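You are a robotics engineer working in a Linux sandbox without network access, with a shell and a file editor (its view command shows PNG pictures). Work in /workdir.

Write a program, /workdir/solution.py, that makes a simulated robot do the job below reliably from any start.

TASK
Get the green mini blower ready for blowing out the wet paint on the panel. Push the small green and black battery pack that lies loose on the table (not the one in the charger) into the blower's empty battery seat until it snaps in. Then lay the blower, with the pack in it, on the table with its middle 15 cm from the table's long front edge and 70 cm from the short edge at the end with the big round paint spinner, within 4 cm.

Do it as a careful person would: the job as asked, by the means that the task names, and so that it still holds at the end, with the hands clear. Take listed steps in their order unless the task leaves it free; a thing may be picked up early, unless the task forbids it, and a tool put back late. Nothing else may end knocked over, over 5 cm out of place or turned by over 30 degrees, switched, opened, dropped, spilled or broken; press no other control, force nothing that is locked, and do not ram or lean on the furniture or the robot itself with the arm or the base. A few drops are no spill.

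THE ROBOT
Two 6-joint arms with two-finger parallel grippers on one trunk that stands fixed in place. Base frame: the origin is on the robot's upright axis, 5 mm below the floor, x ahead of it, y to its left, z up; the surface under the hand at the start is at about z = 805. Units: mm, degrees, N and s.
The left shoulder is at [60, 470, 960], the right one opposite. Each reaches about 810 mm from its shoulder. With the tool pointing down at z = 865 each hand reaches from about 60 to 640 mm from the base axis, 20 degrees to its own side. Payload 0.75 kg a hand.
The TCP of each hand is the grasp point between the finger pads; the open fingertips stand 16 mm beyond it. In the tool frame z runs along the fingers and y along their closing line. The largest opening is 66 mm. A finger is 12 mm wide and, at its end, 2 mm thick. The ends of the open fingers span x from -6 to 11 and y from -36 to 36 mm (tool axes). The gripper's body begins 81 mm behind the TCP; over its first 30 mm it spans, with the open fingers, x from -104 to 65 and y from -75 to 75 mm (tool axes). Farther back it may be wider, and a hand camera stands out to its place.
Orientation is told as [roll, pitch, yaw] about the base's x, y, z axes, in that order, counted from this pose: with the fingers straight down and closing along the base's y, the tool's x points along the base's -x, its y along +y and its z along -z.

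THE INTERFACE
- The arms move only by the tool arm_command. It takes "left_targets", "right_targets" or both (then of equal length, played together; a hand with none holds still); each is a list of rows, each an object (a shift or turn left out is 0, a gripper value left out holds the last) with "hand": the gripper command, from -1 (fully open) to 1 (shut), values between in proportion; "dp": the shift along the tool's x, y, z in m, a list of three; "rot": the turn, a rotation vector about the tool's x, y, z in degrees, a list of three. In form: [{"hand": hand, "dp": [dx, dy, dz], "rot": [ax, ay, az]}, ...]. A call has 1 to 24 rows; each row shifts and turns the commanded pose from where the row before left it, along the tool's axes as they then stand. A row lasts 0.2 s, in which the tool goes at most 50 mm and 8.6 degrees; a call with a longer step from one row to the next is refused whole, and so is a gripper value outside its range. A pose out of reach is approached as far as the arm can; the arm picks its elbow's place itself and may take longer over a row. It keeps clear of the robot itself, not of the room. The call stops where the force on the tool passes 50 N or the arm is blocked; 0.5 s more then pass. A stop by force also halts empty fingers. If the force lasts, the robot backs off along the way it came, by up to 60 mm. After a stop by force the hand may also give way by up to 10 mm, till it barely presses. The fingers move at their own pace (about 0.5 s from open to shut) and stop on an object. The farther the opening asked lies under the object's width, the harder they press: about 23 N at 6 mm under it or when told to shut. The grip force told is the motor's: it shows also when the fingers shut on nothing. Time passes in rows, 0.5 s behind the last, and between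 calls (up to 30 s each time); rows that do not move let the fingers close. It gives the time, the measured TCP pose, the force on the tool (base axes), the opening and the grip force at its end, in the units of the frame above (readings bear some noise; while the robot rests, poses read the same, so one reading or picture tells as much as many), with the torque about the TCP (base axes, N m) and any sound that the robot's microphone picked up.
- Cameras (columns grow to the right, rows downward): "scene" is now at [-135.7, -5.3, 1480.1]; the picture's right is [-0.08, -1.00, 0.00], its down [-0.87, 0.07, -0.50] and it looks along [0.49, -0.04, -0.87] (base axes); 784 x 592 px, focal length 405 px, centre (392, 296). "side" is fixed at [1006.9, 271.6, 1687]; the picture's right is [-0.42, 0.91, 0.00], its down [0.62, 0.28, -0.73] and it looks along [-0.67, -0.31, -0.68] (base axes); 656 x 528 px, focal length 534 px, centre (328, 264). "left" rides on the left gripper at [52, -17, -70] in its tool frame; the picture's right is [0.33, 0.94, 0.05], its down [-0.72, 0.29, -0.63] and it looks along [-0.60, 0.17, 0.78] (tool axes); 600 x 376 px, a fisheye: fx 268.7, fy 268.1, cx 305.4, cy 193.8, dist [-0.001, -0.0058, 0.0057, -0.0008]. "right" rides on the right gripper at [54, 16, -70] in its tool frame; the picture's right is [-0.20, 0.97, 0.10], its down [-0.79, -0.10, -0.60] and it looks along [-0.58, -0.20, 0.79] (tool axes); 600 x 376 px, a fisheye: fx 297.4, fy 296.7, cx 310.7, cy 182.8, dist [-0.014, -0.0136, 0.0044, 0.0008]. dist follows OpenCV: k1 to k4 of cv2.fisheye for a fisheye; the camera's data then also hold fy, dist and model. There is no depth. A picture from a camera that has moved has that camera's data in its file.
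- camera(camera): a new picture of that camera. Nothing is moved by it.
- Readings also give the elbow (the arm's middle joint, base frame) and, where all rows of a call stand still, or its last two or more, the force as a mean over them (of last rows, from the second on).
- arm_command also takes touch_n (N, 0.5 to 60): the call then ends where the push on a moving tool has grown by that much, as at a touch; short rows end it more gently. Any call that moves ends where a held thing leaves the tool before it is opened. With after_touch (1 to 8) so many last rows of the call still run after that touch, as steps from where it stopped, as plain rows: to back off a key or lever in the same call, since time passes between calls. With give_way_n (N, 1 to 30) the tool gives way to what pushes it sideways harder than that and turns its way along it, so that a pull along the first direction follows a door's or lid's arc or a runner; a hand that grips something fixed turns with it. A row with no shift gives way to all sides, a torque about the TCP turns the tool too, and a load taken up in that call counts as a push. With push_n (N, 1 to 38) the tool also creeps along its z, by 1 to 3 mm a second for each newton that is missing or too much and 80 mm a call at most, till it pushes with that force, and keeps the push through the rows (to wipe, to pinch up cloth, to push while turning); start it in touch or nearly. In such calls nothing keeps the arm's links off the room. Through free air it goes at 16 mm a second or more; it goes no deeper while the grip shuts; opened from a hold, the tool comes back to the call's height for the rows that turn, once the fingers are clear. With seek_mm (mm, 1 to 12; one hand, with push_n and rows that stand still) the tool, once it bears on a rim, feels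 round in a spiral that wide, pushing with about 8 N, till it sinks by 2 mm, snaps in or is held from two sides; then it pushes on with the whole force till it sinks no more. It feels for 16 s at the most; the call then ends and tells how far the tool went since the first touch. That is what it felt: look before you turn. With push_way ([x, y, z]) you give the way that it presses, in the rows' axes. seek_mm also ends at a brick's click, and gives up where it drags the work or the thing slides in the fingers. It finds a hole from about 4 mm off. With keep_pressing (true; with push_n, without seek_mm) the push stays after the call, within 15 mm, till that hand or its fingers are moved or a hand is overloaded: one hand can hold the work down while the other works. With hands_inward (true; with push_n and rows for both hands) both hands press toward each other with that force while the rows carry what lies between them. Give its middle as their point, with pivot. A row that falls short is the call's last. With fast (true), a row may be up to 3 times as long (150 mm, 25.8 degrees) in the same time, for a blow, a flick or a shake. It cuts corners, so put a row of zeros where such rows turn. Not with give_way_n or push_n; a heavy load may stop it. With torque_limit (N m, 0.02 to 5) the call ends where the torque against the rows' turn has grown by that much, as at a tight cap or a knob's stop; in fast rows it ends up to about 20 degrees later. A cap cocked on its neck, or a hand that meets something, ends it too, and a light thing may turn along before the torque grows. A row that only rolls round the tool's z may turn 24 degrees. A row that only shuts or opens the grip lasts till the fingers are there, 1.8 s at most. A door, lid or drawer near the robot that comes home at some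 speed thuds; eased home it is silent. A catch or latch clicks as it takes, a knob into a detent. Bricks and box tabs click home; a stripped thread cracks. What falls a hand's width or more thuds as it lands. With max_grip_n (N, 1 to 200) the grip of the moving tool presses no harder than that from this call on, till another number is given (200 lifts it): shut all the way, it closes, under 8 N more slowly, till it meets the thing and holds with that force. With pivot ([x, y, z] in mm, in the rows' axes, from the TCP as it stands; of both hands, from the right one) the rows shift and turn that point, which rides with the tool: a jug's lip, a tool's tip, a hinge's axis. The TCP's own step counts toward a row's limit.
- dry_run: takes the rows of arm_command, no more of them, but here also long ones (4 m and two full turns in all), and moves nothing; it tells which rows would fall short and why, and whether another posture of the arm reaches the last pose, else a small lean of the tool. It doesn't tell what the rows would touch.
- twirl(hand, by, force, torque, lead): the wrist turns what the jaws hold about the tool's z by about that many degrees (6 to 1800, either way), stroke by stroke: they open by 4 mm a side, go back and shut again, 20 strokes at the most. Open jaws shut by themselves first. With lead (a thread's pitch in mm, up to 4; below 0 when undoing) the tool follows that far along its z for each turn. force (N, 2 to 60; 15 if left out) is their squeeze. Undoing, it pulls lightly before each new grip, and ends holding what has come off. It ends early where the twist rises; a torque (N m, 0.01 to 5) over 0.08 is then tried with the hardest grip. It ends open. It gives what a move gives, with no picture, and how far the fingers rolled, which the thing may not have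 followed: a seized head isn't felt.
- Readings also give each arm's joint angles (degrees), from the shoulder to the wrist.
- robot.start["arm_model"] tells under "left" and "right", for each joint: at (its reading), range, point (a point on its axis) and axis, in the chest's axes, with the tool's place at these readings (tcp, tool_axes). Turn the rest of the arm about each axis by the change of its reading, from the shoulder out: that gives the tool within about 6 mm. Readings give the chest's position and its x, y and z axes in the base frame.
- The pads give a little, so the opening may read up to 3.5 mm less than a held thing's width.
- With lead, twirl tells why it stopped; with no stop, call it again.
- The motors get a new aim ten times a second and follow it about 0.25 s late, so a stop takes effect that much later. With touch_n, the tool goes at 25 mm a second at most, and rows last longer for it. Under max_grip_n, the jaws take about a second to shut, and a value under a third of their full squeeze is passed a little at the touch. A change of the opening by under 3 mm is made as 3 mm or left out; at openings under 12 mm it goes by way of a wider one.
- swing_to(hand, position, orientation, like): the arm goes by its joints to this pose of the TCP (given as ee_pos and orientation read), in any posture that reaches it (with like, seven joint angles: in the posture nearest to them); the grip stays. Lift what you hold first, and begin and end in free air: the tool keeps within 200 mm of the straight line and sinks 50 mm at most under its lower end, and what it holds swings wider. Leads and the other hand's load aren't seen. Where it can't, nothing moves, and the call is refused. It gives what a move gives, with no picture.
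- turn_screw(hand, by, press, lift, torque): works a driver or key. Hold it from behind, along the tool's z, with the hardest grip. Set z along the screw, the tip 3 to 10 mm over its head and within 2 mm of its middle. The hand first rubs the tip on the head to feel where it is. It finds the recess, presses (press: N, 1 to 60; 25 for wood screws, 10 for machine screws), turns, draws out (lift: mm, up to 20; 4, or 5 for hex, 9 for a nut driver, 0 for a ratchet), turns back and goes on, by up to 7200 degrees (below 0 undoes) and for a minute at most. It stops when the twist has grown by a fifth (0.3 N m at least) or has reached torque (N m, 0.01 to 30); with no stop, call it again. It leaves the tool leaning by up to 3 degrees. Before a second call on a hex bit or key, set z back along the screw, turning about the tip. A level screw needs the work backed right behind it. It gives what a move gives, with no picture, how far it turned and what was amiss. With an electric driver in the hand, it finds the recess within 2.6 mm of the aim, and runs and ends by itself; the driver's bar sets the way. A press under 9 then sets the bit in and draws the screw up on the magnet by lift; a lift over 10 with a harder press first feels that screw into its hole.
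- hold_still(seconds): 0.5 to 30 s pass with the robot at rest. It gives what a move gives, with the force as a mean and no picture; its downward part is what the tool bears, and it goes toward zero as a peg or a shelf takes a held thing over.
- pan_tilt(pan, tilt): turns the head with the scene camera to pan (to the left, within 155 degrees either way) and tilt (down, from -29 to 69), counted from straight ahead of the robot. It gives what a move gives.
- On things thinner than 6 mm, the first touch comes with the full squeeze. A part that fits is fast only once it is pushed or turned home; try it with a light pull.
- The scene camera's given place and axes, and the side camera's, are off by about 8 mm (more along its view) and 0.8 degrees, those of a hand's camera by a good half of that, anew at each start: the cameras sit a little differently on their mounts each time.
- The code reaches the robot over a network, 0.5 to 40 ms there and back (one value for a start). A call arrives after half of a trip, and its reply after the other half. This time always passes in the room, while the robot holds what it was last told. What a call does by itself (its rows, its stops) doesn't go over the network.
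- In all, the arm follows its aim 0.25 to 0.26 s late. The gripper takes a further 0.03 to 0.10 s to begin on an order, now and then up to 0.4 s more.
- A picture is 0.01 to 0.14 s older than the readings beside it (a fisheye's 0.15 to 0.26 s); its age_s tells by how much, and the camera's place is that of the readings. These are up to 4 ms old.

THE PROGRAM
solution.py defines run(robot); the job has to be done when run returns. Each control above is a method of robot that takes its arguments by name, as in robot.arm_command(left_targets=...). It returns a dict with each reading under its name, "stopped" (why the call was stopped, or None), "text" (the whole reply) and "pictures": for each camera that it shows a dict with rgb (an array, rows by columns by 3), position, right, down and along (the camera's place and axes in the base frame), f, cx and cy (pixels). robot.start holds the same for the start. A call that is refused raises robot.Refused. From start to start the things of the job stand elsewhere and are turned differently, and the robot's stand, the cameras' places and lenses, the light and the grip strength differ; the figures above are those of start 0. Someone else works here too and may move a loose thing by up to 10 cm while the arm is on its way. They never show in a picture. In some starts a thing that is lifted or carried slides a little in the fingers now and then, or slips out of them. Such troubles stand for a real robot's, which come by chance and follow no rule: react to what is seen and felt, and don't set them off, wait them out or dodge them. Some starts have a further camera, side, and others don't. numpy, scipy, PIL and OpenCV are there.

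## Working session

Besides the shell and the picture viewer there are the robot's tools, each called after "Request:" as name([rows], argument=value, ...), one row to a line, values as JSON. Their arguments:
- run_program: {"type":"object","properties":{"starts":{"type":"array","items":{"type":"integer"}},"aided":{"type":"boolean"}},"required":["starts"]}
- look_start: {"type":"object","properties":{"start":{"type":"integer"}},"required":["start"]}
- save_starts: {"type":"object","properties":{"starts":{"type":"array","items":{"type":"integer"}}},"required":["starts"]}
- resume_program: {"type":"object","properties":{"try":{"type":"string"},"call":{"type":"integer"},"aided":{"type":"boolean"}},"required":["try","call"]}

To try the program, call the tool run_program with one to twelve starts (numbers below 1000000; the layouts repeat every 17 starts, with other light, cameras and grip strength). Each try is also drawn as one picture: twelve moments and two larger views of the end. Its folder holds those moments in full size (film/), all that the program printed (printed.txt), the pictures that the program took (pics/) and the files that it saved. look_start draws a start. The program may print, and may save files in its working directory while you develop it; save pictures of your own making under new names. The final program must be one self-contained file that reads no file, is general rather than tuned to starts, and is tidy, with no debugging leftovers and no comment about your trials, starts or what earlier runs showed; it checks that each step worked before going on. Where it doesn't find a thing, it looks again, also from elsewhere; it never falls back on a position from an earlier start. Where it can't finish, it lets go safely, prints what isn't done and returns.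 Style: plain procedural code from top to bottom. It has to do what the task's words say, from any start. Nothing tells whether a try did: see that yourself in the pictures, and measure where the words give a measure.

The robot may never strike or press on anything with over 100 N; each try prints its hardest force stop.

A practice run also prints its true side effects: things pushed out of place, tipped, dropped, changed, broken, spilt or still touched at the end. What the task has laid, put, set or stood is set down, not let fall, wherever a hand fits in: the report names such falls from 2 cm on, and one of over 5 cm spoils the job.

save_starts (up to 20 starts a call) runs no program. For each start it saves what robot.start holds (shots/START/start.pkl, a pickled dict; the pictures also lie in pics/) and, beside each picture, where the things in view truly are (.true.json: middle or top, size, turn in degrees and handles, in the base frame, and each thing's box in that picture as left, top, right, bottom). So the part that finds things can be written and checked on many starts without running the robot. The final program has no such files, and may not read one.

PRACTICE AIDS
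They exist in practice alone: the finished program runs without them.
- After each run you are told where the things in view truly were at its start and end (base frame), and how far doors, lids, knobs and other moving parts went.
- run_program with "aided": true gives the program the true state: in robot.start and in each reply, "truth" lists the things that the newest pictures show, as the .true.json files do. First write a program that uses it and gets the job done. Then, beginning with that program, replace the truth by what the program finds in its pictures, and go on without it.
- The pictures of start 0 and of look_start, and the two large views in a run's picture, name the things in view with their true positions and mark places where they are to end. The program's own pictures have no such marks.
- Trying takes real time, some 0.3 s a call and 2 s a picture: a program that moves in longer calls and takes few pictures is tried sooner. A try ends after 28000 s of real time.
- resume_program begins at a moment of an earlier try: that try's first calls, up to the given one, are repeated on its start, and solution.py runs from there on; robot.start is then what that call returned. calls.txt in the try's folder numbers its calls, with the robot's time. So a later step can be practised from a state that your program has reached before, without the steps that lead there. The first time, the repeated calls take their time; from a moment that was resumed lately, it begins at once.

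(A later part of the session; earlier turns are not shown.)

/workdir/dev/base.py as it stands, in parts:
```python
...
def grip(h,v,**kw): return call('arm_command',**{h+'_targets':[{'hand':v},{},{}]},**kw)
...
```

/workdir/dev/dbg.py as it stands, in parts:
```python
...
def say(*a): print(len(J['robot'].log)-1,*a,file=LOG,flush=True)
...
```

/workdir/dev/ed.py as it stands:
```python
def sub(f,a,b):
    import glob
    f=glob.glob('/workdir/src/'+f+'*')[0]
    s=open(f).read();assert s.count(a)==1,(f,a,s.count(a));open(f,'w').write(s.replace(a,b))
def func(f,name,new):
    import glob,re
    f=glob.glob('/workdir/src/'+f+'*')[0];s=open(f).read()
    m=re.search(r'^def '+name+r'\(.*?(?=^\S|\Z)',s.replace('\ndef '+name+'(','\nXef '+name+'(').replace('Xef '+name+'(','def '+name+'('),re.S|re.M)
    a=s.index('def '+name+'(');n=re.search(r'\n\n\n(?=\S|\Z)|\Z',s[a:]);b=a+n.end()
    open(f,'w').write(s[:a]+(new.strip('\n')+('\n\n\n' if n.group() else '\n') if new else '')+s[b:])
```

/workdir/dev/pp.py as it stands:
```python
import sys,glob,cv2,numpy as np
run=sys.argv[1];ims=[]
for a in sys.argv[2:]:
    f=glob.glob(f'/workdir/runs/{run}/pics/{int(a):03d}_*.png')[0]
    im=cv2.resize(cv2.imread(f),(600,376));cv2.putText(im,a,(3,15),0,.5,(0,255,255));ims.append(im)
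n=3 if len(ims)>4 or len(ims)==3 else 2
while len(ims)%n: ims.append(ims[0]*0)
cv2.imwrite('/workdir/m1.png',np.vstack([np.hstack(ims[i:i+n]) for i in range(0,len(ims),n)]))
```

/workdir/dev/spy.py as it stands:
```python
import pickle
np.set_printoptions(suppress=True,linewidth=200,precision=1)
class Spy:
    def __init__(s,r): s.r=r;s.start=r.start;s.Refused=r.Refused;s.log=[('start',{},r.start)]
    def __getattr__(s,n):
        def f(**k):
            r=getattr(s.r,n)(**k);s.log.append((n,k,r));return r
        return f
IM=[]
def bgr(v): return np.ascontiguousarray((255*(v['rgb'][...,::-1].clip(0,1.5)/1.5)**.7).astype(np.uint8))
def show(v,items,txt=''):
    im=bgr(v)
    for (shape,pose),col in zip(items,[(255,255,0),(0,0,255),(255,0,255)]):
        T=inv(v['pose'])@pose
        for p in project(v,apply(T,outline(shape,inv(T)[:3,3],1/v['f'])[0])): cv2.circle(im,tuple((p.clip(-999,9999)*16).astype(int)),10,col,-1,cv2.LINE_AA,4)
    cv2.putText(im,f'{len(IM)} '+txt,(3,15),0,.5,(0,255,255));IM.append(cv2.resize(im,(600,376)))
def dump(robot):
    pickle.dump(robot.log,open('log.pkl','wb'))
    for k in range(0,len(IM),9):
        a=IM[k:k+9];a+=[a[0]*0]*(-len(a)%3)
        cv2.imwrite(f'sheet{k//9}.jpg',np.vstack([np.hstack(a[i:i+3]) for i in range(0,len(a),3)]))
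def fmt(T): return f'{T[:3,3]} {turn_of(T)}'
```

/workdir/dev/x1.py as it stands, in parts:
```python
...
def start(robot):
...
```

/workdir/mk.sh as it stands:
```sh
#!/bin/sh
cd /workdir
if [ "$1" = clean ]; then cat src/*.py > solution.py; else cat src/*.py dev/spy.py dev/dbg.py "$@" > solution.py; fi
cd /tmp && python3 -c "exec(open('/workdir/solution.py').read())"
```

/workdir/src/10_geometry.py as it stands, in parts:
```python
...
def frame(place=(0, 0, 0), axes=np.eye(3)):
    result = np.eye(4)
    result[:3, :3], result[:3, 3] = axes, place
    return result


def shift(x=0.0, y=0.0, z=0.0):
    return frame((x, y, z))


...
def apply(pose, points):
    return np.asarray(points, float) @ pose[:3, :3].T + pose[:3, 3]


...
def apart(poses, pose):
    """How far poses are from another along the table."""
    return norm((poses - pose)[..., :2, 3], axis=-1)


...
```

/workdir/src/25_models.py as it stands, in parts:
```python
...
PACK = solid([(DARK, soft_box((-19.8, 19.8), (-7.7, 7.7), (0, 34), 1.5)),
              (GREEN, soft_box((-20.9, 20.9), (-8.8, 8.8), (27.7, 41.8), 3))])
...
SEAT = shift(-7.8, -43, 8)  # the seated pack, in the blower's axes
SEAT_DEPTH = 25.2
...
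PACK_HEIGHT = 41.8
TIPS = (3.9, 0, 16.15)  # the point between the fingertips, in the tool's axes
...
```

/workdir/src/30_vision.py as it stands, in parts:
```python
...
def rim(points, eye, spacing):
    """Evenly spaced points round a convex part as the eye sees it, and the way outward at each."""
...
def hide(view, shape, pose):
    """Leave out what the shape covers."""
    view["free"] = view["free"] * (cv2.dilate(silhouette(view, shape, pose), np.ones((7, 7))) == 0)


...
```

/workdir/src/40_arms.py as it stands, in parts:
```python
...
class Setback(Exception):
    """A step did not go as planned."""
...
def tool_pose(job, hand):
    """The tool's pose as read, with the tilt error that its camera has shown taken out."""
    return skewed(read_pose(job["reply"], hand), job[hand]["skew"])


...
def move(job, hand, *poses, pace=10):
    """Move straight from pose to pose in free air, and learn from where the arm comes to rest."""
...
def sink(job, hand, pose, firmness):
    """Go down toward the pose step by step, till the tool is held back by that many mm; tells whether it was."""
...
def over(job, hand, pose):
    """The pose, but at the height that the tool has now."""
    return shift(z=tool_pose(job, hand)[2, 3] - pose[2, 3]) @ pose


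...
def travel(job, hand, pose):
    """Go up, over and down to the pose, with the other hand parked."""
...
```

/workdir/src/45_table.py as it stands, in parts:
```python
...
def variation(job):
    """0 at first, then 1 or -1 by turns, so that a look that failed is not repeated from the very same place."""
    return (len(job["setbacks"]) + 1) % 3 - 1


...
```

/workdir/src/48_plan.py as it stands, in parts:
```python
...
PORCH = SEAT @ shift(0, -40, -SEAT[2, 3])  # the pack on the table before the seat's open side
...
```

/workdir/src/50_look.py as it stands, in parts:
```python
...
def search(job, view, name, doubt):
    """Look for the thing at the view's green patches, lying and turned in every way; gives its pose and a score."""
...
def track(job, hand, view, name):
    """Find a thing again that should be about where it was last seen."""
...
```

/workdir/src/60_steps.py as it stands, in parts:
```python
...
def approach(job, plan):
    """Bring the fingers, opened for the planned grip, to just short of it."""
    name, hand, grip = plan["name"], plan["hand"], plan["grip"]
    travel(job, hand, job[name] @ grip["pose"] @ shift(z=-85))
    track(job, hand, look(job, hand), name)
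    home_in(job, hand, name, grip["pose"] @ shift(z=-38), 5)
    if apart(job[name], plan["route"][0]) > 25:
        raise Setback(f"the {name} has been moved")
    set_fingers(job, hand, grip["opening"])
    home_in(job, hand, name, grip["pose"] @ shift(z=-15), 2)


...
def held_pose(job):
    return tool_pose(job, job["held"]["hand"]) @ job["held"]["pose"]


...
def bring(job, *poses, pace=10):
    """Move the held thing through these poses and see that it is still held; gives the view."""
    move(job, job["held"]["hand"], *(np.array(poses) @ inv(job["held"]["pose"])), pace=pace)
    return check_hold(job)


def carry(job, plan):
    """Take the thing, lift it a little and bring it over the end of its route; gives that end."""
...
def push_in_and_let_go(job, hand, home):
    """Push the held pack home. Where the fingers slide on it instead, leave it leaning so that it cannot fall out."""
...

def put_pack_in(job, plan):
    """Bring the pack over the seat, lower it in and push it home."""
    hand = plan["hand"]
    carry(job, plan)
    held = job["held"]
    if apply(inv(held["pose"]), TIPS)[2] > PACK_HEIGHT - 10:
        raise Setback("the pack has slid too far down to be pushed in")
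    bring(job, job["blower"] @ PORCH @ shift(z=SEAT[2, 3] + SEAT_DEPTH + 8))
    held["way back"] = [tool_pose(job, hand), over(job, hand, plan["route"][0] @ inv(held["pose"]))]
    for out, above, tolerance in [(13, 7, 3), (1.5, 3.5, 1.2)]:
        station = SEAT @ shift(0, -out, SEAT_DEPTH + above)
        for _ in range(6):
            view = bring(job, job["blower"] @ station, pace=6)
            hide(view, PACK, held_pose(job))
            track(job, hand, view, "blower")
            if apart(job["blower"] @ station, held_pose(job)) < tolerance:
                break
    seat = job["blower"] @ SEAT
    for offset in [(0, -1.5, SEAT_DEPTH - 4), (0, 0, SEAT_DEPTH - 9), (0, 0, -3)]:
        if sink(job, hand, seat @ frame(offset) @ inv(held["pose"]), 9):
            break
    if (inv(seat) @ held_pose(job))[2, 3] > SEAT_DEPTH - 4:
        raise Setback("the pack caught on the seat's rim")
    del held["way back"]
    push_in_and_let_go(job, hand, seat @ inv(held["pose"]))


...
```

View /workdir/m1.png

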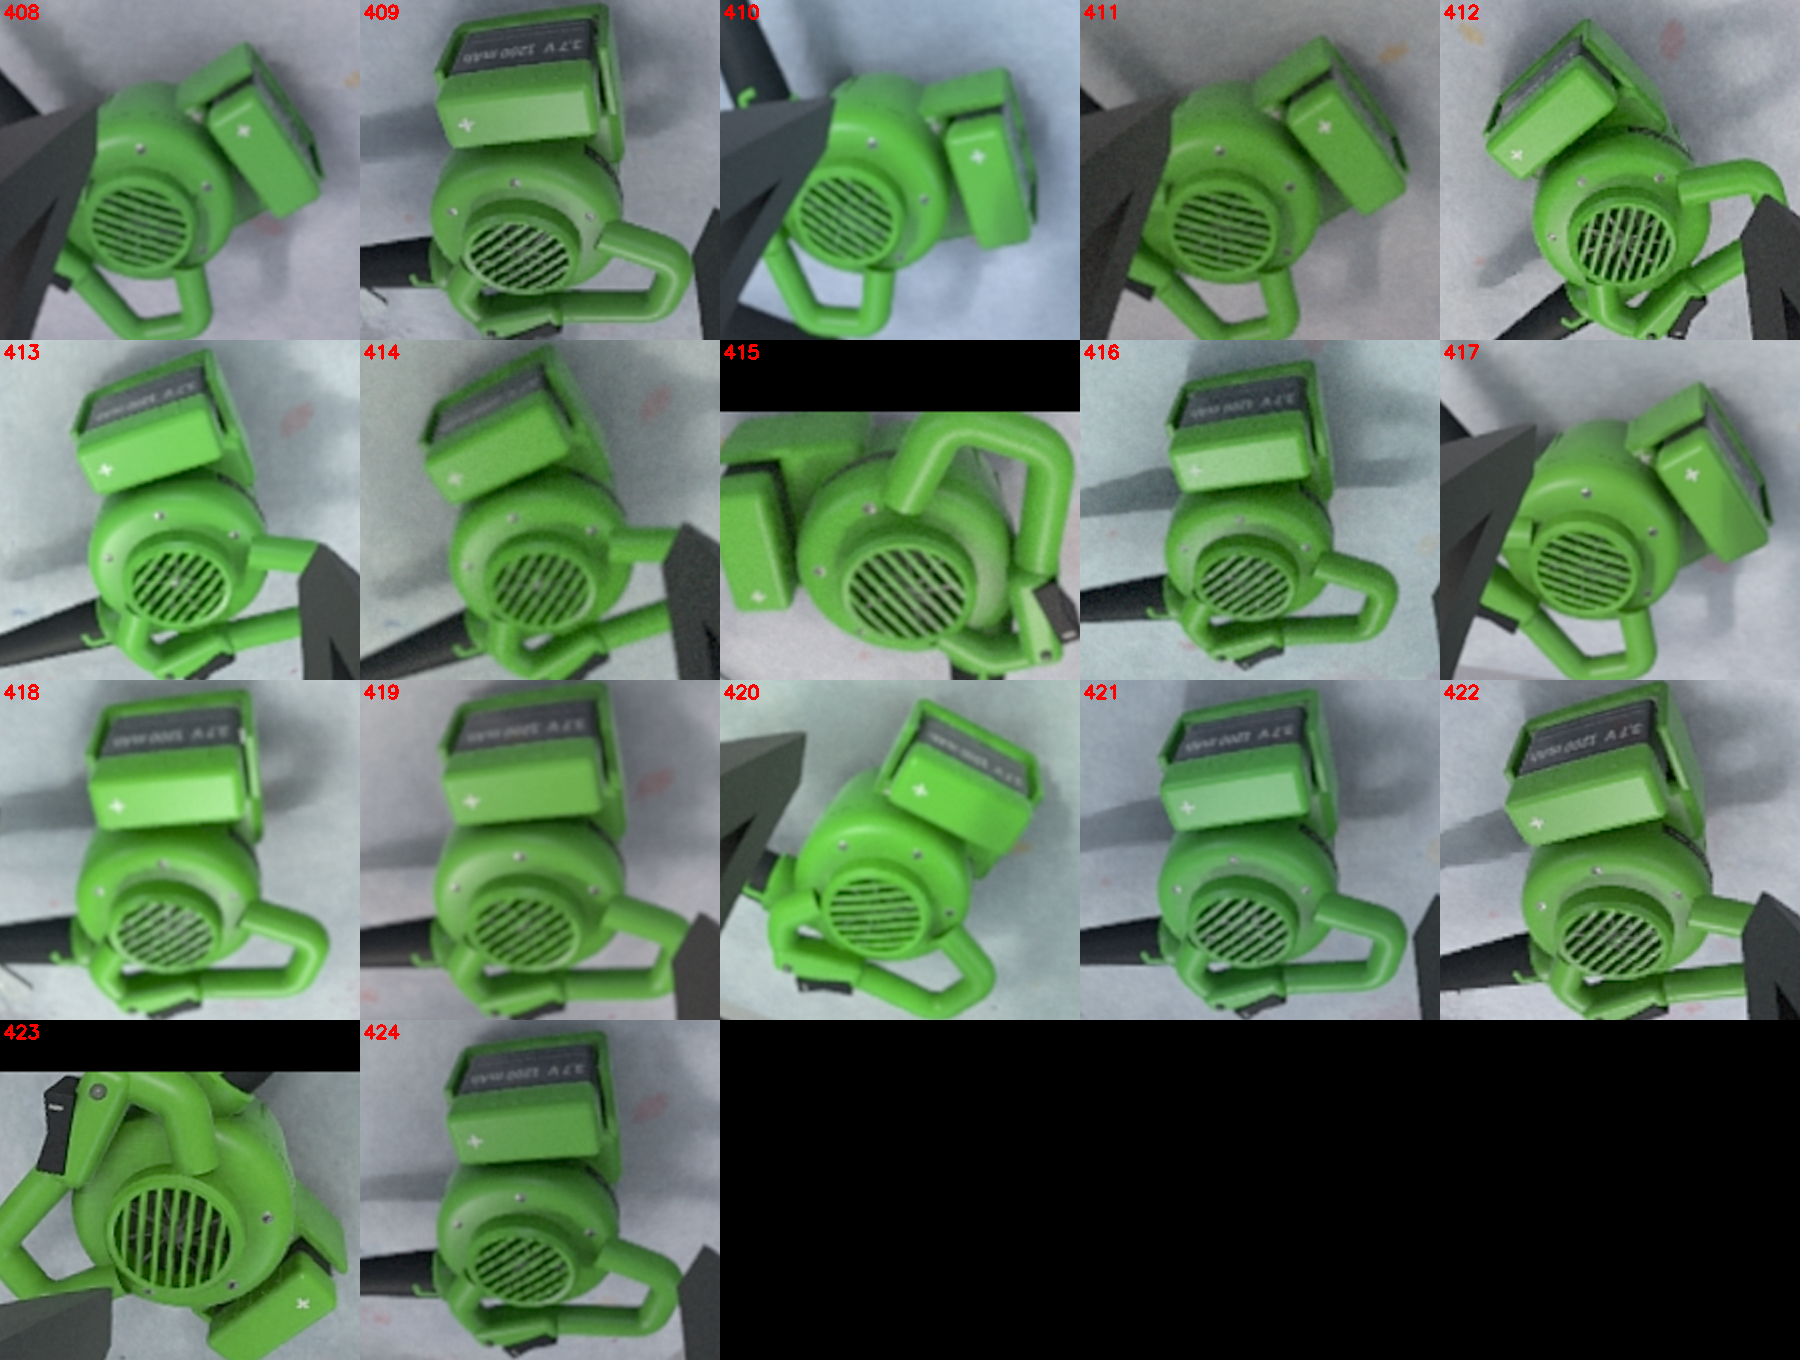

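```bash
cd /workdir && cp solution.py final_17of17.py && for s in 037_start421 037_start420 036_start408; do ls runs/$s/pics | grep png | sed 's/.png//; s/_left/L/; s/_right/R/; s/_scene/S/' | tr '\n' ' '; echo; done; python3 - <<'E'
import numpy as np
G=[(378,170),(541,166),(346,159),(426,229),(370,120),(369,216),(387,142),(414,128),(404,152),(404,168),(586,204),(447,261),(396,198),(390,183),(400,130),(394,153),(399,264)]
E=[(377,180),(540,168),(343,170),(427,221),(376,117),(370,219),(389,147),(419,125),(412,153),(403,177),(585,203),(446,252),(402,195),(388,187),(398,125),(399,142),(398,260)]
print(np.linalg.norm(np.subtract(G,E),axis=1).round(1))
E
./mk.sh
```

```text
000L 000R 000S 000_side 001L 002R 009S 012S 015S 018S 022S 025R 030S 032R 035R 037R 041R 043R 046R 049R 051R 054R 073S 076R 081S 083R 086R 088R 091R 094R 096R 100R 102R 104R 124S 127R 133S 136R 139R 141R 143R 146R 149R 151R 154R 156R 159R 161R 163R 192S 195R 199R 207S 209R 212R 220S 222R 225R 233S 236R 239R 247S 249R 252R 254R 258R 260R 263R 265R 267R 269R 271R 293S 295L 299S 
000L 000R 000S 000_side 001L 002R 009S 012S 015S 018S 022S 026R 032S 035R 039R 041R 045R 047R 051R 053R 056R 058R 079S 082R 087S 089R 092R 095R 097R 100R 102R 106R 108R 111R 113R 115R 117R 120R 167S 169R 175S 178R 180R 183R 185R 187R 190R 193R 196R 198R 200R 202R 204R 206R 252S 254R 258S 260R 262R 266R 268R 270R 272R 275R 278R 281R 283R 285R 287R 289R 291R 331S 333R 337L 339L 343L 345L 348L 350L 352L 354L 377S 380L 385S 
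000L 000R 000S 000_side 001L 002R 009S 012S 015S 018S 022S 026L 032S 034R 037R 039R 043R 045R 047R 051R 053R 056R 058R 081S 084R 089S 091R 094R 096R 099R 102R 104R 108R 110R 112R 115R 117R 119R 121R 165S 167R 173S 175R 177R 180R 182R 185R 187R 190R 192R 195R 197R 199R 201R 240S 242R 246R 248R 251R 253R 256R 258R 261R 263R 285S 288L 293S 
[10.   2.2 11.4  8.1  6.7  3.2  5.4  5.8  8.1  9.1  1.4  9.1  6.7  4.5
  5.4 12.1  4.1]
```

Request:
run_program(starts=[420,421,408], aided=true)

```text
start 420: the program ran to its end; ended at 346 s after 230 calls; force stops 0; side effects: none; picture: runs/038_start420/film.png
truly, at the start (base frame, mm): mini blower middle [384.0, -75.0, 840.0], turned -80.0 degrees; pouring table front top [383.0, -24.0, 810.0], turned -87.0 degrees; blower impeller middle [383.0, -44.0, 865.0], turned to -0.0 degrees (shut 0.0, open 360.0); blower switch middle [423.0, -41.0, 864.0], turned to 8.0 degrees (shut 8.0, open -8.0); battery pack middle [400.0, -211.0, 831.0], turned -74.0 degrees; bottle cap middle [599.0, 385.0, 987.0], turned -33.0 degrees; pouring medium bottle middle [599.0, 385.0, 901.0], turned -33.0 degrees
truly, at the end (base frame, mm): mini blower middle [399.0, 191.0, 840.0], turned 93.0 degrees; pouring table front top [383.0, -24.0, 810.0], turned -87.0 degrees
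truly, parts that move: blower impeller turns from 0 (shut) to 360 (open) degrees: -0 at the start, -0 to -0 on the way, -0 at the end; blower switch turns from 8 (shut) to -8 (open) degrees: 8 at the start, 8 to 8 on the way, 8 at the end; spinner speed dial turns from 0 (shut) to 180 (open) degrees: 0 at the start, 0 to 0 on the way, 0 at the end
Setback: stopped in row 6 (right hand): the held thing left the tool; the commanded pose is now the measured one
The pack is snapped in and the blower lies on its place.

start 421: the program ran to its end; ended at 369 s after 241 calls; force stops 0; side effects: none; picture: runs/038_start421/film.png
truly, at the start (base frame, mm): mini blower middle [371.0, -60.0, 840.0], turned 108.0 degrees; pouring table front top [362.0, -37.0, 809.0], turned -91.0 degrees; blower switch middle [338.0, -98.0, 863.0], turned to 8.0 degrees (shut 8.0, open -8.0); blower impeller middle [377.0, -90.0, 865.0], turned to -0.0 degrees (shut 0.0, open 360.0); battery pack middle [370.0, -213.0, 830.0], turned -42.0 degrees; crimson paint pot middle [590.0, -371.0, 833.0], turned -31.0 degrees; crimson paint lid middle [590.0, -371.0, 815.0], turned -31.0 degrees; wet painted panel middle [713.0, 18.0, 826.0], turned -62.0 degrees
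truly, at the end (base frame, mm): mini blower middle [390.0, 187.0, 840.0], turned -11.0 degrees; pouring table front top [362.0, -37.0, 809.0], turned -91.0 degrees; bottle cap middle [406.0, 553.0, 987.0], turned 60.0 degrees; pouring medium bottle middle [406.0, 553.0, 901.0], turned 60.0 degrees; blower switch middle [372.0, 235.0, 863.0], turned to 8.0 degrees (shut 8.0, open -8.0); blower impeller middle [361.0, 197.0, 865.0], turned to 0.0 degrees (shut 0.0, open 360.0)
truly, parts that move: blower switch turns from 8 (shut) to -8 (open) degrees: 8 at the start, 8 to 8 on the way, 8 at the end; blower impeller turns from 0 (shut) to 360 (open) degrees: -0 at the start, -0 to -0 on the way, 0 at the end
Setback: the pack has slid too far down to be pushed in
Setback: the blower is no longer where it was
The pack is snapped in and the blower lies on its place.

start 408: the program ran to its end; ended at 269 s after 191 calls; force stops 0; side effects: none; picture: runs/038_start408/film.png
truly, at the start (base frame, mm): mini blower middle [357.0, -77.0, 835.0], turned 133.0 degrees; pouring table front top [369.0, -52.0, 805.0], turned -86.0 degrees; blower impeller middle [375.0, -102.0, 860.0], turned to -0.0 degrees (shut 0.0, open 360.0); blower switch middle [344.0, -126.0, 859.0], turned to 8.0 degrees (shut 8.0, open -8.0); battery pack middle [403.0, -230.0, 826.0], turned -60.0 degrees; bottle cap middle [569.0, 365.0, 982.0], turned -114.0 degrees; pouring medium bottle middle [569.0, 365.0, 896.0], turned -114.0 degrees; wet painted panel middle [740.0, 25.0, 822.0], turned -103.0 degrees
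truly, at the end (base frame, mm): mini blower middle [377.0, 177.0, 835.0], turned -5.0 degrees; pouring table front top [369.0, -52.0, 805.0], turned -86.0 degrees; blower switch middle [355.0, 223.0, 859.0], turned to 8.0 degrees (shut 8.0, open -8.0); bottle cap middle [569.0, 365.0, 982.0], turned -114.0 degrees; blower impeller middle [347.0, 184.0, 860.0], turned to 0.0 degrees (shut 0.0, open 360.0)
truly, parts that move: blower impeller turns from 0 (shut) to 360 (open) degrees: -0 at the start, -0 to -0 on the way, 0 at the end; blower switch turns from 8 (shut) to -8 (open) degrees: 8 at the start, 8 to 8 on the way, 8 at the end
The pack is snapped in and the blower lies on its place.
```

```bash
cd /workdir && cp final_17of17.py solution.py
```

```text
(no output)
```

```bash
cd /workdir && python3 dev/pp.py 037_start421 195 199 212 225 239 252; cp m1.png m2.png; python3 dev/pp.py 037_start420 115 117 120 169 206 291; python3 -c "
import cv2,numpy as np
cv2.imwrite('m1.png',np.vstack([cv2.imread('m2.png'),cv2.imread('m1.png')]))"; grep -B4 -A12 "no longer" runs/038_start421/trace.txt | sed -E 's/  */ /g' | cut -c1-330
```

```text
180 search blower hand 0.88 [351.1 -94.7 806.2] [-0.3 0.6 18.2] [([381.0, -87.0, 840.0], 19.0, 0)] | 0.91 0.15 0.15
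180 seat votes 688/960 [0. 0. 0.] [0. 0. 0.] TRUE mid [-0. 0. 0.] tilt 1
180 track right blower 0.93 [352. -93.9 806.3] [ 0. -0. 17.9] skew [ 2.7 -0.4] [([381.0, -87.0, 840.0], 19.0, 0)]
180 TAKE blower right width 49 lean 40 roll -0 cost 7.5 [354.3 -92.6 806.3] [-0. 0. 18.9] -> [366.3 195.5 806.3] [ 0. 0. -10.9]
183 !! SETBACK track the blower is no longer where it was
186 == step; snapped True
190 search blower head 0.84 [354.4 -92.8 806.3] [-0. 0. 19.] [([381.0, -87.0, 840.0], 19.0, 0)] | 0.46 0.46 0.47 0.46 0.46 0.47 0.46 0.16 0.47 0.14 0.47 0.47 0.46 0.06 0.07 0.45 0.18 0.14 0.16 0.46 0.47 0.45 0.46 0.47 0.46 0.16 0.18 0.17 0.87 0.33 0.20
190 table [256.5 888.1 806.3] [ 0. 0. -0.9] goal [395.5 185.8 806.3]
190 miss 272.62581969898974
192 search blower hand 0.84 [351.7 -92.1 806.2] [ 1.7 0.8 18.7] [([381.0, -87.0, 840.0], 19.0, 0)] | 0.87 0.20 0.22
192 seat votes 664/822 [0. 0. 0.] [0. 0. 0.] TRUE mid [-0. 0. 0.] tilt 1
192 track right blower 0.88 [354.1 -95.8 803.7] [ 0. 0. 18.7] skew [ 1. -1.5] [([381.0, -87.0, 840.0], 19.0, 0)]
192 TAKE blower right width 49 lean 40 roll -0 cost 7.5 [354.4 -92.8 806.3] [-0. 0. 19.] -> [366.3 195.5 803.7] [ 0. 0. -10.9]
195 track right blower 0.62 0.62 0.62 0.13 0.63 0.62 0.15 0.62 0.62 0.08 0.62 0.62 0.12 0.16 0.62 0.06 0.62 0.22 0.05 0.62 0.63 0.13 0.63 [346.3 -91.9 806.2] [-0. 0. 19.1] skew [ 2. -1.9] [([381.0, -87.0, 840.0], 19.0, 0)]
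197 track right blower 0.73 0.73 0.72 0.74 0.24 0.73 0.74 0.72 0.72 0.21 [346.3 -91.9 806.6] [ 0. -0. 19.4] skew [ 1.8 -1.9] [([381.0, -87.0, 840.0], 19.0, 0)]
197 homed [-0.6 -0.9 1.7] [-0.2 -0.1 -0.1]
200 track right blower 0.81 [346.2 -91.6 807. ] [ 0. -0. 19.4] skew [ 1.6 -1.8] [([381.0, -87.0, 840.0], 19.0, 0)]
```

View /workdir/m1.png

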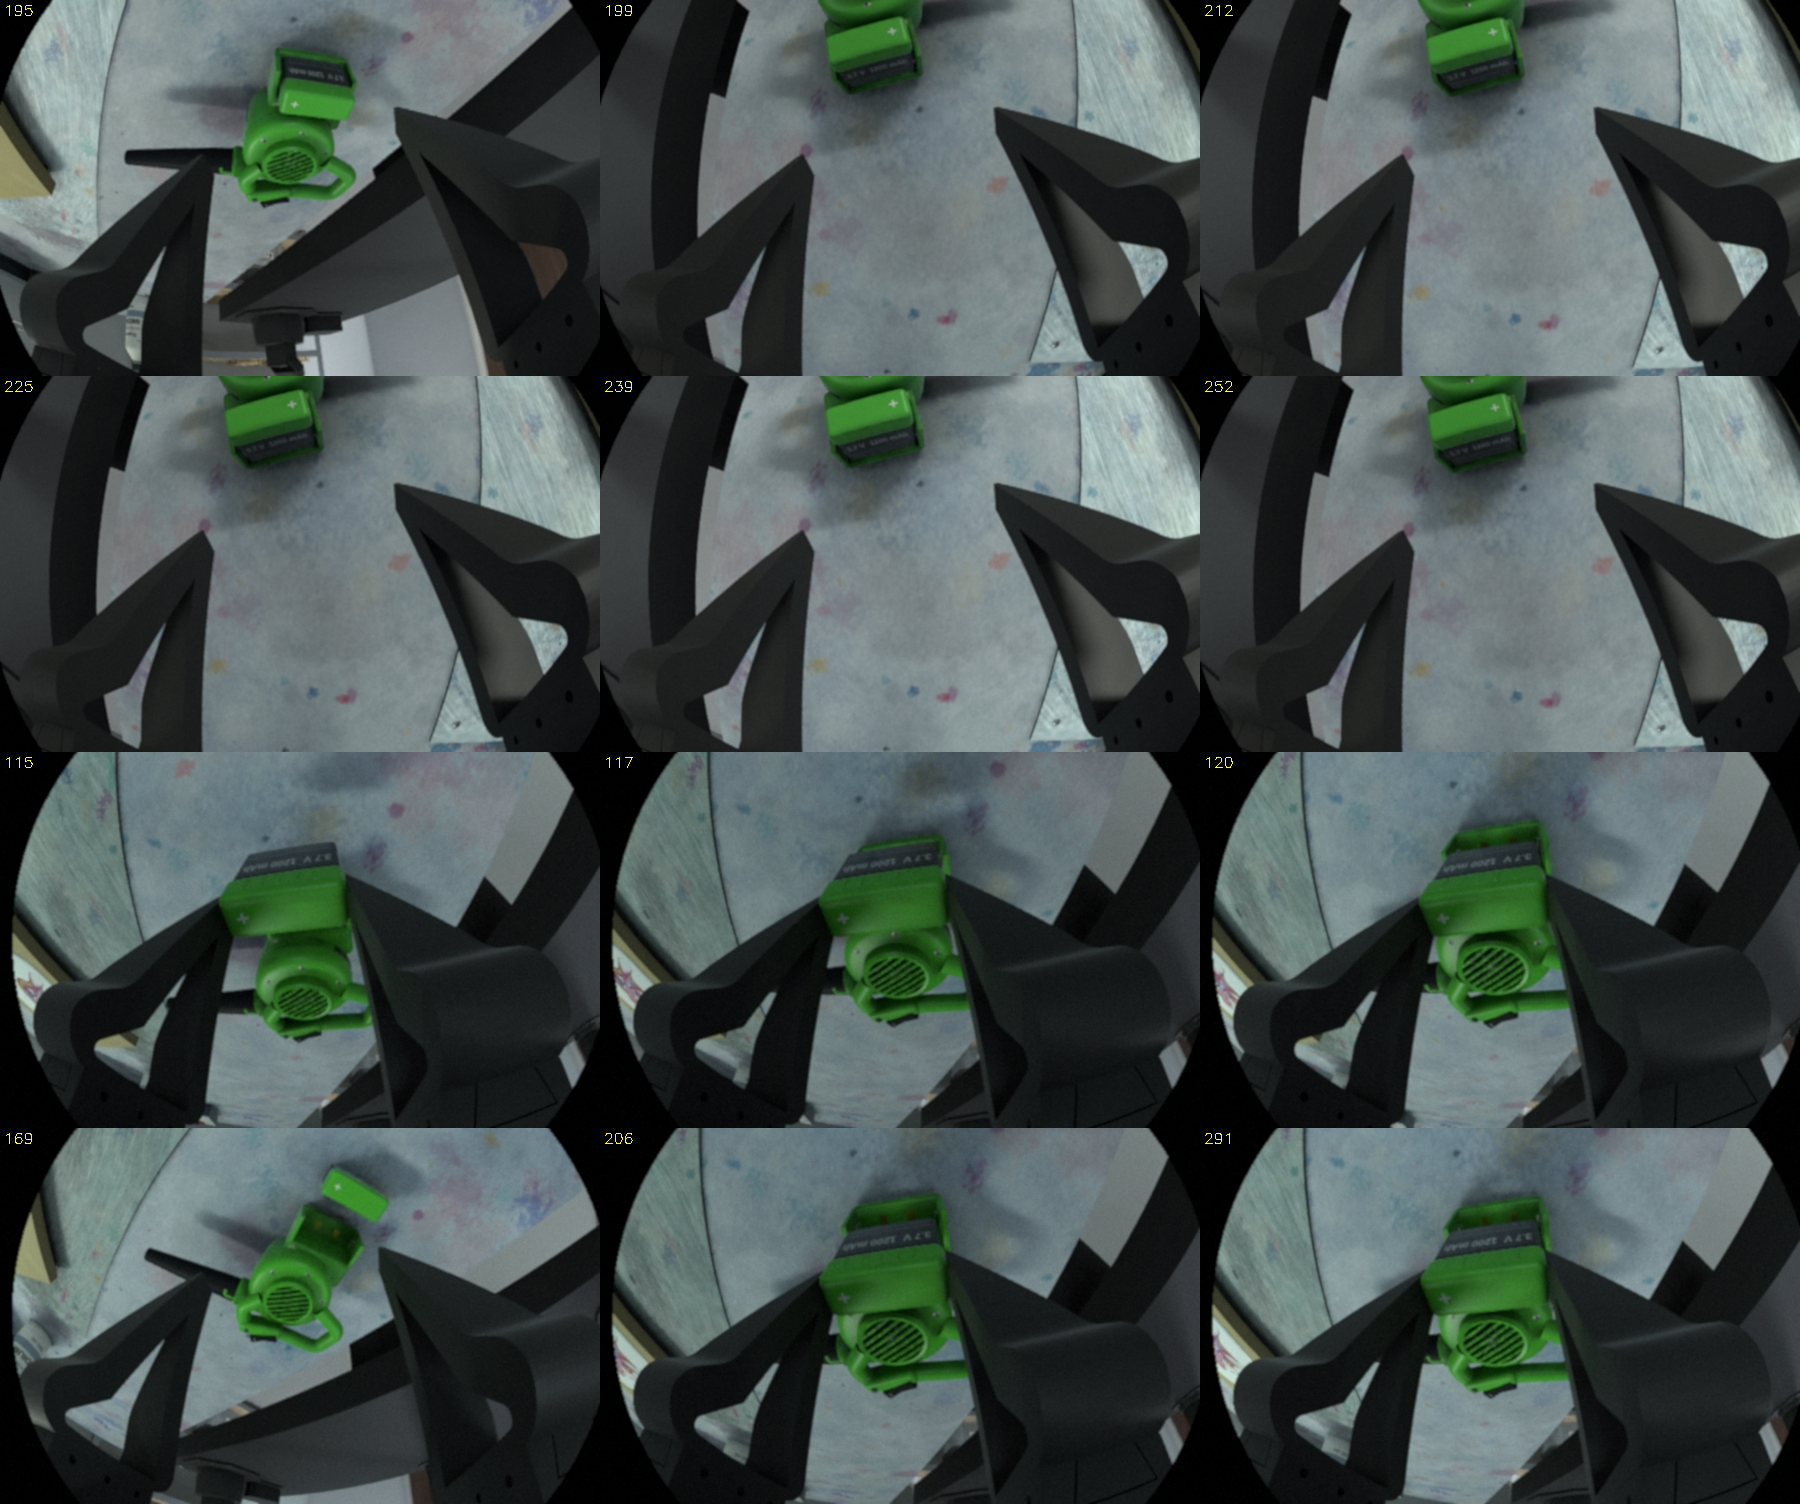

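```bash
cd /workdir && python3 - <<'E'
exec(open('dev/ed.py').read())
sub('60','''    travel(job, hand, job[name] @ grip["pose"] @ shift(z=-85))
''','''    aside = max(apply(inv(grip["pose"]), (0, 0, 30))[0], 0) + 8 * (1 + variation(job))  # keeps the thing in view
    travel(job, hand, job[name] @ grip["pose"] @ shift(aside, 0, -85))
''')
import glob
for run,ps in [('037_start420',(120,206,291)),('036_start408',(121,201))]:
    pics=[int(f.split('/')[-1][:3]) for f in sorted(glob.glob(f'runs/{run}/pics/*.png'))];pics=[p for p in pics if p]
    C=[l.split() for l in open(f'runs/{run}/calls.txt')];cams=[int(c[0]) for c in C if c[3]=='camera']
    for p in ps:
        k=cams[pics.index(p)];print(run,p,k,[round(float(C[i][1])-float(C[i-1][1]),1) for i in range(k,k+14)])
E
cat > solution.py <<'E'
def run(robot):
    print(robot.start["right_ee_pos"], robot.start["right_ft_force"])
    robot.camera(camera="right")
E
python3 - <<'E'
import glob,re,numpy as np
R=[]
for f in sorted(glob.glob('/workdir/runs/0[23]*/trace.txt')):
    ps=None
    for l in open(f):
        if ' hold ' in l and 'slid' in l: slid=np.array(re.search(r'slid \[(.*?)\]',l).group(1).split(),float)
        elif 'pack-seat' in l: ps=np.array(re.search(r'\[(.*?)\]',l).group(1).split(),float)
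        elif ps is not None and ' sink ' in l and 'tips' in l:
            v=np.array(re.search(r'\[(.*?)\]',l).group(1).split(),float)-slid
            if ps[1]>-5: R.append([*ps,*v])
            ps=None
R=np.array(R);print(len(R),R.mean(0).round(2),R.std(0).round(2),(R[:,3:5]-R[:,:2]).std(0).round(2),np.sort(R[:,3]).round(1)[[0,1,2,3,-4,-3,-2,-1]])
E
```

```text
037_start420 120 99 [1.0, 1.0, 0.9, 0.8, 0.8, 0.7, 0.7, 1.0, 0.7, 0.7, 0.8, 2.7, 0.9, 0.8]
037_start420 206 177 [1.1, 0.9, 0.7, 1.0, 0.7, 0.7, 0.8, 0.7, 0.7, 3.0, 0.9, 0.9, 1.0, 0.9]
037_start420 291 256 [1.1, 0.7, 0.7, 0.8, 0.9, 0.7, 0.8, 0.7, 0.7, 0.8, 0.7, 0.7, 0.8, 0.9]
036_start408 121 102 [0.9, 0.9, 0.7, 0.7, 0.7, 0.7, 0.7, 0.8, 2.7, 0.9, 0.7, 0.7, 0.7, 0.7]
036_start408 201 174 [0.8, 1.0, 0.7, 0.7, 0.9, 0.7, 0.9, 0.7, 0.9, 0.9, 0.8, 0.7, 0.7, 0.7]
53 [ 0.08 -1.52 28.75  0.36 -1.4  50.16] [0.72 0.79 1.19 0.95 0.89 1.73] [1.09 0.9 ] [-1.8 -1.  -1.  -0.7  1.7  1.9  2.2  3.9]
```

Request:
resume_program(try="037_start420", call=186, aided=true)

```text
start 420: the program ran to its end; ended at 266 s after 1 calls; force stops 0; side effects: blower/battery is still touched; picture: runs/039_start420/film.png
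truly, at the start (base frame, mm): mini blower middle [384.0, -75.0, 840.0], turned -80.0 degrees; pouring table front top [383.0, -24.0, 810.0], turned -87.0 degrees; blower impeller middle [383.0, -44.0, 865.0], turned to -0.0 degrees (shut 0.0, open 360.0); blower switch middle [423.0, -41.0, 864.0], turned to 8.0 degrees (shut 8.0, open -8.0); battery pack middle [400.0, -211.0, 831.0], turned -74.0 degrees; bottle cap middle [599.0, 385.0, 987.0], turned -33.0 degrees; pouring medium bottle middle [599.0, 385.0, 901.0], turned -33.0 degrees
truly, at the end (base frame, mm): mini blower middle [407.0, -63.0, 839.0], turned 24.0 degrees; pouring table front top [383.0, -24.0, 810.0], turned -87.0 degrees; battery pack middle [390.0, -113.0, 864.0], turned 24.0 degrees; blower impeller middle [380.0, -71.0, 867.0], turned to -0.0 degrees (shut 0.0, open 360.0); blower switch middle [368.0, -33.0, 866.0], turned to 8.0 degrees (shut 8.0, open -8.0); crimson paint pot middle [634.0, -342.0, 834.0], turned -27.0 degrees; crimson paint lid middle [634.0, -342.0, 815.0], turned -27.0 degrees; thin white paint pot middle [730.0, -335.0, 835.0], turned 43.0 degrees; thin white paint lid middle [730.0, -335.0, 815.0], turned 43.0 degrees; wet painted panel middle [744.0, 120.0, 827.0], turned -55.0 degrees
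truly, parts that move: blower impeller turns from 0 (shut) to 360 (open) degrees: -0 at the start, -0 to -0 on the way, -0 at the end; blower switch turns from 8 (shut) to -8 (open) degrees: 8 at the start, 8 to 8 on the way, 8 at the end
[389.9, -113.5, 887.3] [3.2, 0.8, 14.1]
```

Request:
resume_program(try="036_start408", call=110, aided=true)

```text
start 408: the program ran to its end; ended at 154 s after 1 calls; force stops 0; side effects: blower/battery is still touched; picture: runs/040_start408/film.png
truly, at the start (base frame, mm): mini blower middle [357.0, -77.0, 835.0], turned 133.0 degrees; pouring table front top [369.0, -52.0, 805.0], turned -86.0 degrees; blower impeller middle [375.0, -102.0, 860.0], turned to -0.0 degrees (shut 0.0, open 360.0); blower switch middle [344.0, -126.0, 859.0], turned to 8.0 degrees (shut 8.0, open -8.0); battery pack middle [403.0, -230.0, 826.0], turned -60.0 degrees; bottle cap middle [569.0, 365.0, 982.0], turned -114.0 degrees; pouring medium bottle middle [569.0, 365.0, 896.0], turned -114.0 degrees; wet painted panel middle [740.0, 25.0, 822.0], turned -103.0 degrees
truly, at the end (base frame, mm): mini blower middle [427.0, -92.0, 834.0], turned 27.0 degrees; pouring table front top [369.0, -52.0, 805.0], turned -86.0 degrees; battery pack middle [412.0, -143.0, 859.0], turned 27.0 degrees; blower impeller middle [400.0, -102.0, 861.0], turned to 0.0 degrees (shut 0.0, open 360.0); blower switch middle [385.0, -65.0, 860.0], turned to 8.0 degrees (shut 8.0, open -8.0); crimson paint pot middle [627.0, -363.0, 829.0], turned -26.0 degrees; crimson paint lid middle [627.0, -363.0, 810.0], turned -26.0 degrees; wet painted panel middle [740.0, 25.0, 822.0], turned -103.0 degrees; thin white paint pot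 middle [724.0, -354.0, 830.0], turned 44.0 degrees; thin white paint lid middle [724.0, -354.0, 810.0], turned 44.0 degrees; magenta paint pot middle [787.0, -335.0, 831.0], turned -152.0 degrees; magenta paint lid middle [787.0, -335.0, 810.0], turned -152.0 degrees; white paint cup middle [620.0, -519.0, 855.0], turned -86.0 degrees; bottle cap middle [569.0, 365.0, 982.0], turned -114.0 degrees
truly, parts that move: blower impeller turns from 0 (shut) to 360 (open) degrees: -0 at the start, -0 to -0 on the way, 0 at the end; blower switch turns from 8 (shut) to -8 (open) degrees: 8 at the start, 8 to 8 on the way, 8 at the end
[412.7, -146.6, 882.0] [4.5, 2.5, 11.4]
```

```bash
cd /workdir && cp final_17of17.py solution.py && ls -d runs/039* runs/04* && python3 - <<'E'
import glob,cv2,numpy as np
ims=[]
for a,b in [('runs/037_start420/pics/206_right.png','039'),('runs/036_start408/pics/121_right.png','040')]:
    for f in (a,sorted(glob.glob(f'runs/{b}*/pics/*right.png'))[-1]):
        im=cv2.imread(f)[40:220,190:410];ims.append(np.uint8(255*(cv2.resize(im,None,fx=3,fy=3,interpolation=cv2.INTER_CUBIC)/255)**.6))
cv2.imwrite('m1.png',np.vstack([np.hstack(ims[:2]),np.hstack(ims[2:])]))
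E
```

```text
runs/039_start420
runs/040_start408
```

View /workdir/m1.png

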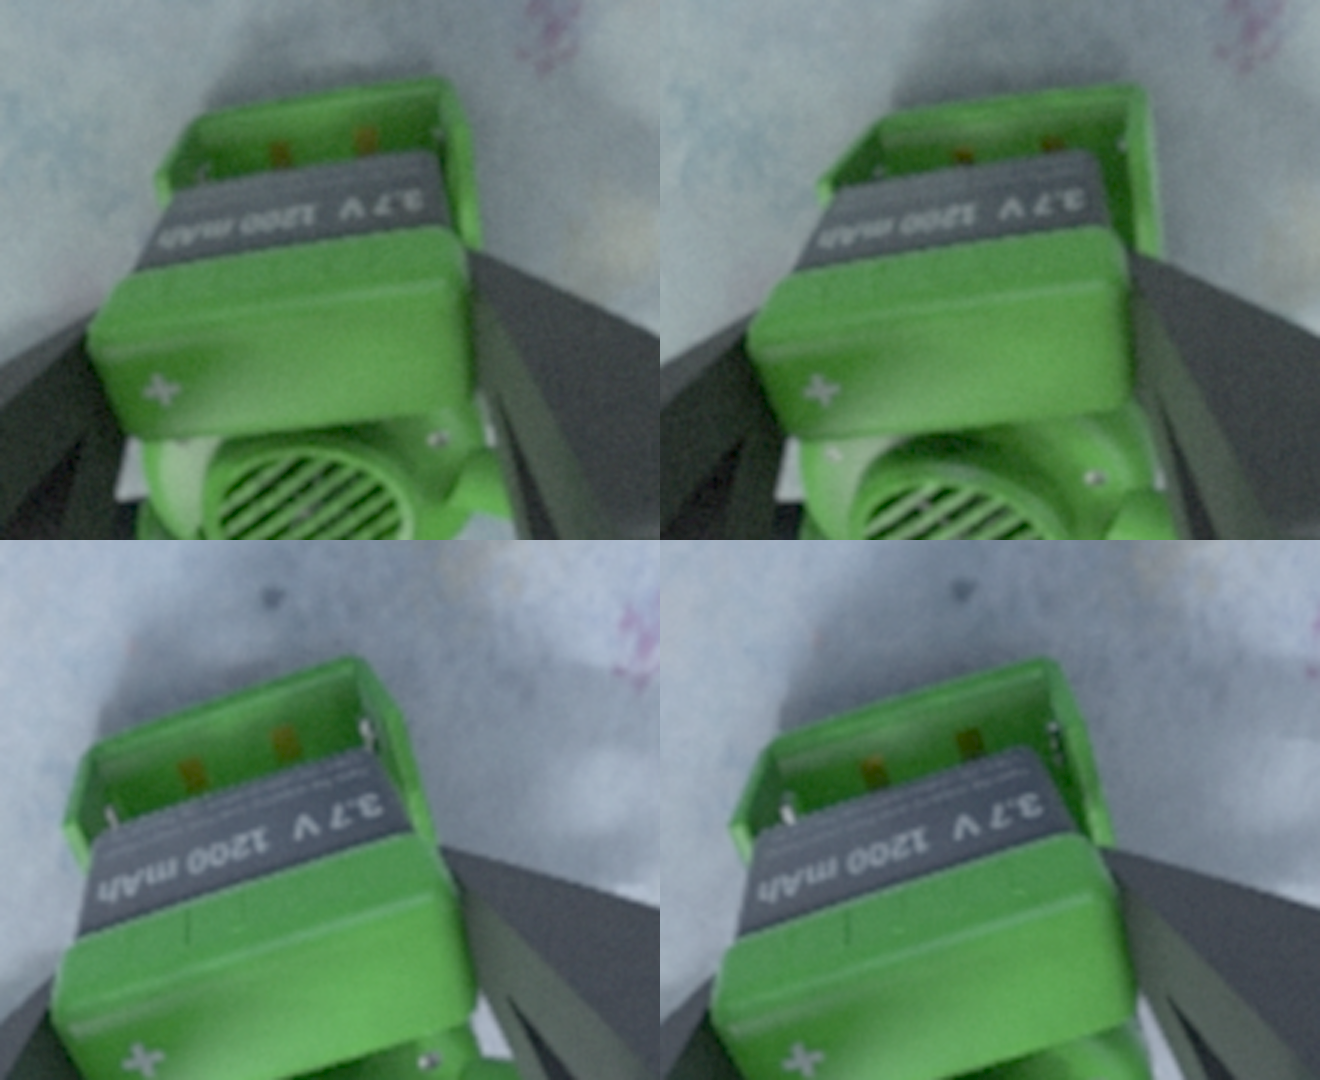

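```bash
cd /workdir && python3 - <<'E'
exec(open('dev/ed.py').read())
func('60','put_pack_in','''
def line_up(job, hand, station, tolerance):
    """Bring the held pack to a pose that is given in the blower's axes, looking at both after every move."""
    for _ in range(6):
        view = bring(job, job["blower"] @ station, pace=6)
        hide(view, PACK, held_pose(job))
        track(job, hand, view, "blower")
        if apart(job["blower"] @ station, held_pose(job)) < tolerance:
            break


def lower_into_seat(job, hand, aside):
    """Lower the held pack from over the seat, starting that far off its middle; tells whether it passed the rim."""
    line_up(job, hand, SEAT @ shift(aside, -1.5, SEAT_DEPTH + 3.5), 1.2)
    seat = job["blower"] @ SEAT
    for offset in [(aside, -1.5, SEAT_DEPTH - 4), (aside, 0, SEAT_DEPTH - 9), (0, 0, -3)]:
        if sink(job, hand, seat @ frame(offset) @ inv(job["held"]["pose"]), 9):
            break
    return (inv(seat) @ held_pose(job))[2, 3] < SEAT_DEPTH - 4


def put_pack_in(job, plan):
    """Bring the pack over the seat, lower it in and push it home."""
    hand = plan["hand"]
    carry(job, plan)
    held = job["held"]
    if apply(inv(held["pose"]), TIPS)[2] > PACK_HEIGHT - 10:
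        raise Setback("the pack has slid too far down to be pushed in")
    bring(job, job["blower"] @ PORCH @ shift(z=SEAT[2, 3] + SEAT_DEPTH + 8))
    held["way back"] = [tool_pose(job, hand), over(job, hand, plan["route"][0] @ inv(held["pose"]))]
    line_up(job, hand, SEAT @ shift(0, -13, SEAT_DEPTH + 7), 3)
    if not any(lower_into_seat(job, hand, aside) for aside in (0, -1.2, 1.2)):
        raise Setback("the pack caught on the seat's rim")
    del held["way back"]
    push_in_and_let_go(job, hand, job["blower"] @ SEAT @ inv(held["pose"]))
''')
E
cat > dev/x10.py <<'E'
_lis=lower_into_seat
def lower_into_seat(job,hand,aside):
    if not J.get('x10'): J['x10']=1;aside=4.5
    r=_lis(job,hand,aside);say('LOWER',aside,r);return r
E
./mk.sh dev/x10.py
```

```text
(no output)
```

Request:
run_program(starts=[421,420,418], aided=true)

```text
start 421: the program ran to its end; ended at 269 s after 191 calls; force stops 0; side effects: none; picture: runs/041_start421/film.png
truly, at the start (base frame, mm): mini blower middle [371.0, -60.0, 840.0], turned 108.0 degrees; pouring table front top [362.0, -37.0, 809.0], turned -91.0 degrees; blower switch middle [338.0, -98.0, 863.0], turned to 8.0 degrees (shut 8.0, open -8.0); blower impeller middle [377.0, -90.0, 865.0], turned to -0.0 degrees (shut 0.0, open 360.0); battery pack middle [370.0, -213.0, 830.0], turned -42.0 degrees; crimson paint pot middle [590.0, -371.0, 833.0], turned -31.0 degrees; crimson paint lid middle [590.0, -371.0, 815.0], turned -31.0 degrees; wet painted panel middle [713.0, 18.0, 826.0], turned -62.0 degrees
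truly, at the end (base frame, mm): mini blower middle [389.0, 187.0, 840.0], turned -11.0 degrees; pouring table front top [362.0, -37.0, 809.0], turned -91.0 degrees; bottle cap middle [406.0, 553.0, 987.0], turned 60.0 degrees; pouring medium bottle middle [406.0, 553.0, 901.0], turned 60.0 degrees; blower switch middle [371.0, 235.0, 863.0], turned to 8.0 degrees (shut 8.0, open -8.0); blower impeller middle [360.0, 197.0, 865.0], turned to -0.0 degrees (shut 0.0, open 360.0)
truly, parts that move: blower switch turns from 8 (shut) to -8 (open) degrees: 8 at the start, 8 to 8 on the way, 8 at the end; blower impeller turns from 0 (shut) to 360 (open) degrees: -0 at the start, -0 to -0 on the way, -0 at the end
The pack is snapped in and the blower lies on its place.

start 420: the program ran to its end; ended at 387 s after 263 calls; force stops 0; side effects: none; picture: runs/041_start420/film.png
truly, at the start (base frame, mm): mini blower middle [384.0, -75.0, 840.0], turned -80.0 degrees; pouring table front top [383.0, -24.0, 810.0], turned -87.0 degrees; blower impeller middle [383.0, -44.0, 865.0], turned to -0.0 degrees (shut 0.0, open 360.0); blower switch middle [423.0, -41.0, 864.0], turned to 8.0 degrees (shut 8.0, open -8.0); battery pack middle [400.0, -211.0, 831.0], turned -74.0 degrees; bottle cap middle [599.0, 385.0, 987.0], turned -33.0 degrees; pouring medium bottle middle [599.0, 385.0, 901.0], turned -33.0 degrees
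truly, at the end (base frame, mm): mini blower middle [399.0, 192.0, 840.0], turned 92.0 degrees; pouring table front top [383.0, -24.0, 810.0], turned -87.0 degrees
truly, parts that move: blower impeller turns from 0 (shut) to 360 (open) degrees: -0 at the start, -0 to -0 on the way, -0 at the end; blower switch turns from 8 (shut) to -8 (open) degrees: 8 at the start, 8 to 8 on the way, 8 at the end; spinner speed dial turns from 0 (shut) to 180 (open) degrees: 0 at the start, 0 to 0 on the way, 0 at the end
Setback: the pack has slid too far down to be pushed in
The pack is snapped in and the blower lies on its place.

start 418: the program ran to its end; ended at 568 s after 388 calls; force stops 0; side effects: none; picture: runs/041_start418/film.png
truly, at the start (base frame, mm): mini blower middle [583.0, -15.0, 830.0], turned 27.0 degrees; pouring table front top [535.0, -12.0, 799.0], turned -97.0 degrees; blower switch middle [540.0, 12.0, 854.0], turned to 8.0 degrees (shut 8.0, open -8.0); blower impeller middle [554.0, -25.0, 855.0], turned to -0.0 degrees (shut 0.0, open 360.0); battery pack middle [533.0, -180.0, 820.0], turned -40.0 degrees
truly, at the end (base frame, mm): mini blower middle [586.0, 204.0, 830.0], turned -37.0 degrees; pouring table front top [535.0, -12.0, 799.0], turned -97.0 degrees
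truly, parts that move: blower switch turns from 8 (shut) to -8 (open) degrees: 8 at the start, 8 to 8 on the way, 8 at the end; blower impeller turns from 0 (shut) to 360 (open) degrees: -0 at the start, -0 to -0 on the way, -0 at the end; spinner speed dial turns from 0 (shut) to 180 (open) degrees: 0 at the start, 0 to 0 on the way, 0 at the end
Setback: stopped in row 8 (right hand): the held thing left the tool; the commanded pose is now the measured one
Setback: stopped in row 14 (left hand): the held thing left the tool; the commanded pose is now the measured one
The pack is snapped in and the blower lies on its place.
```

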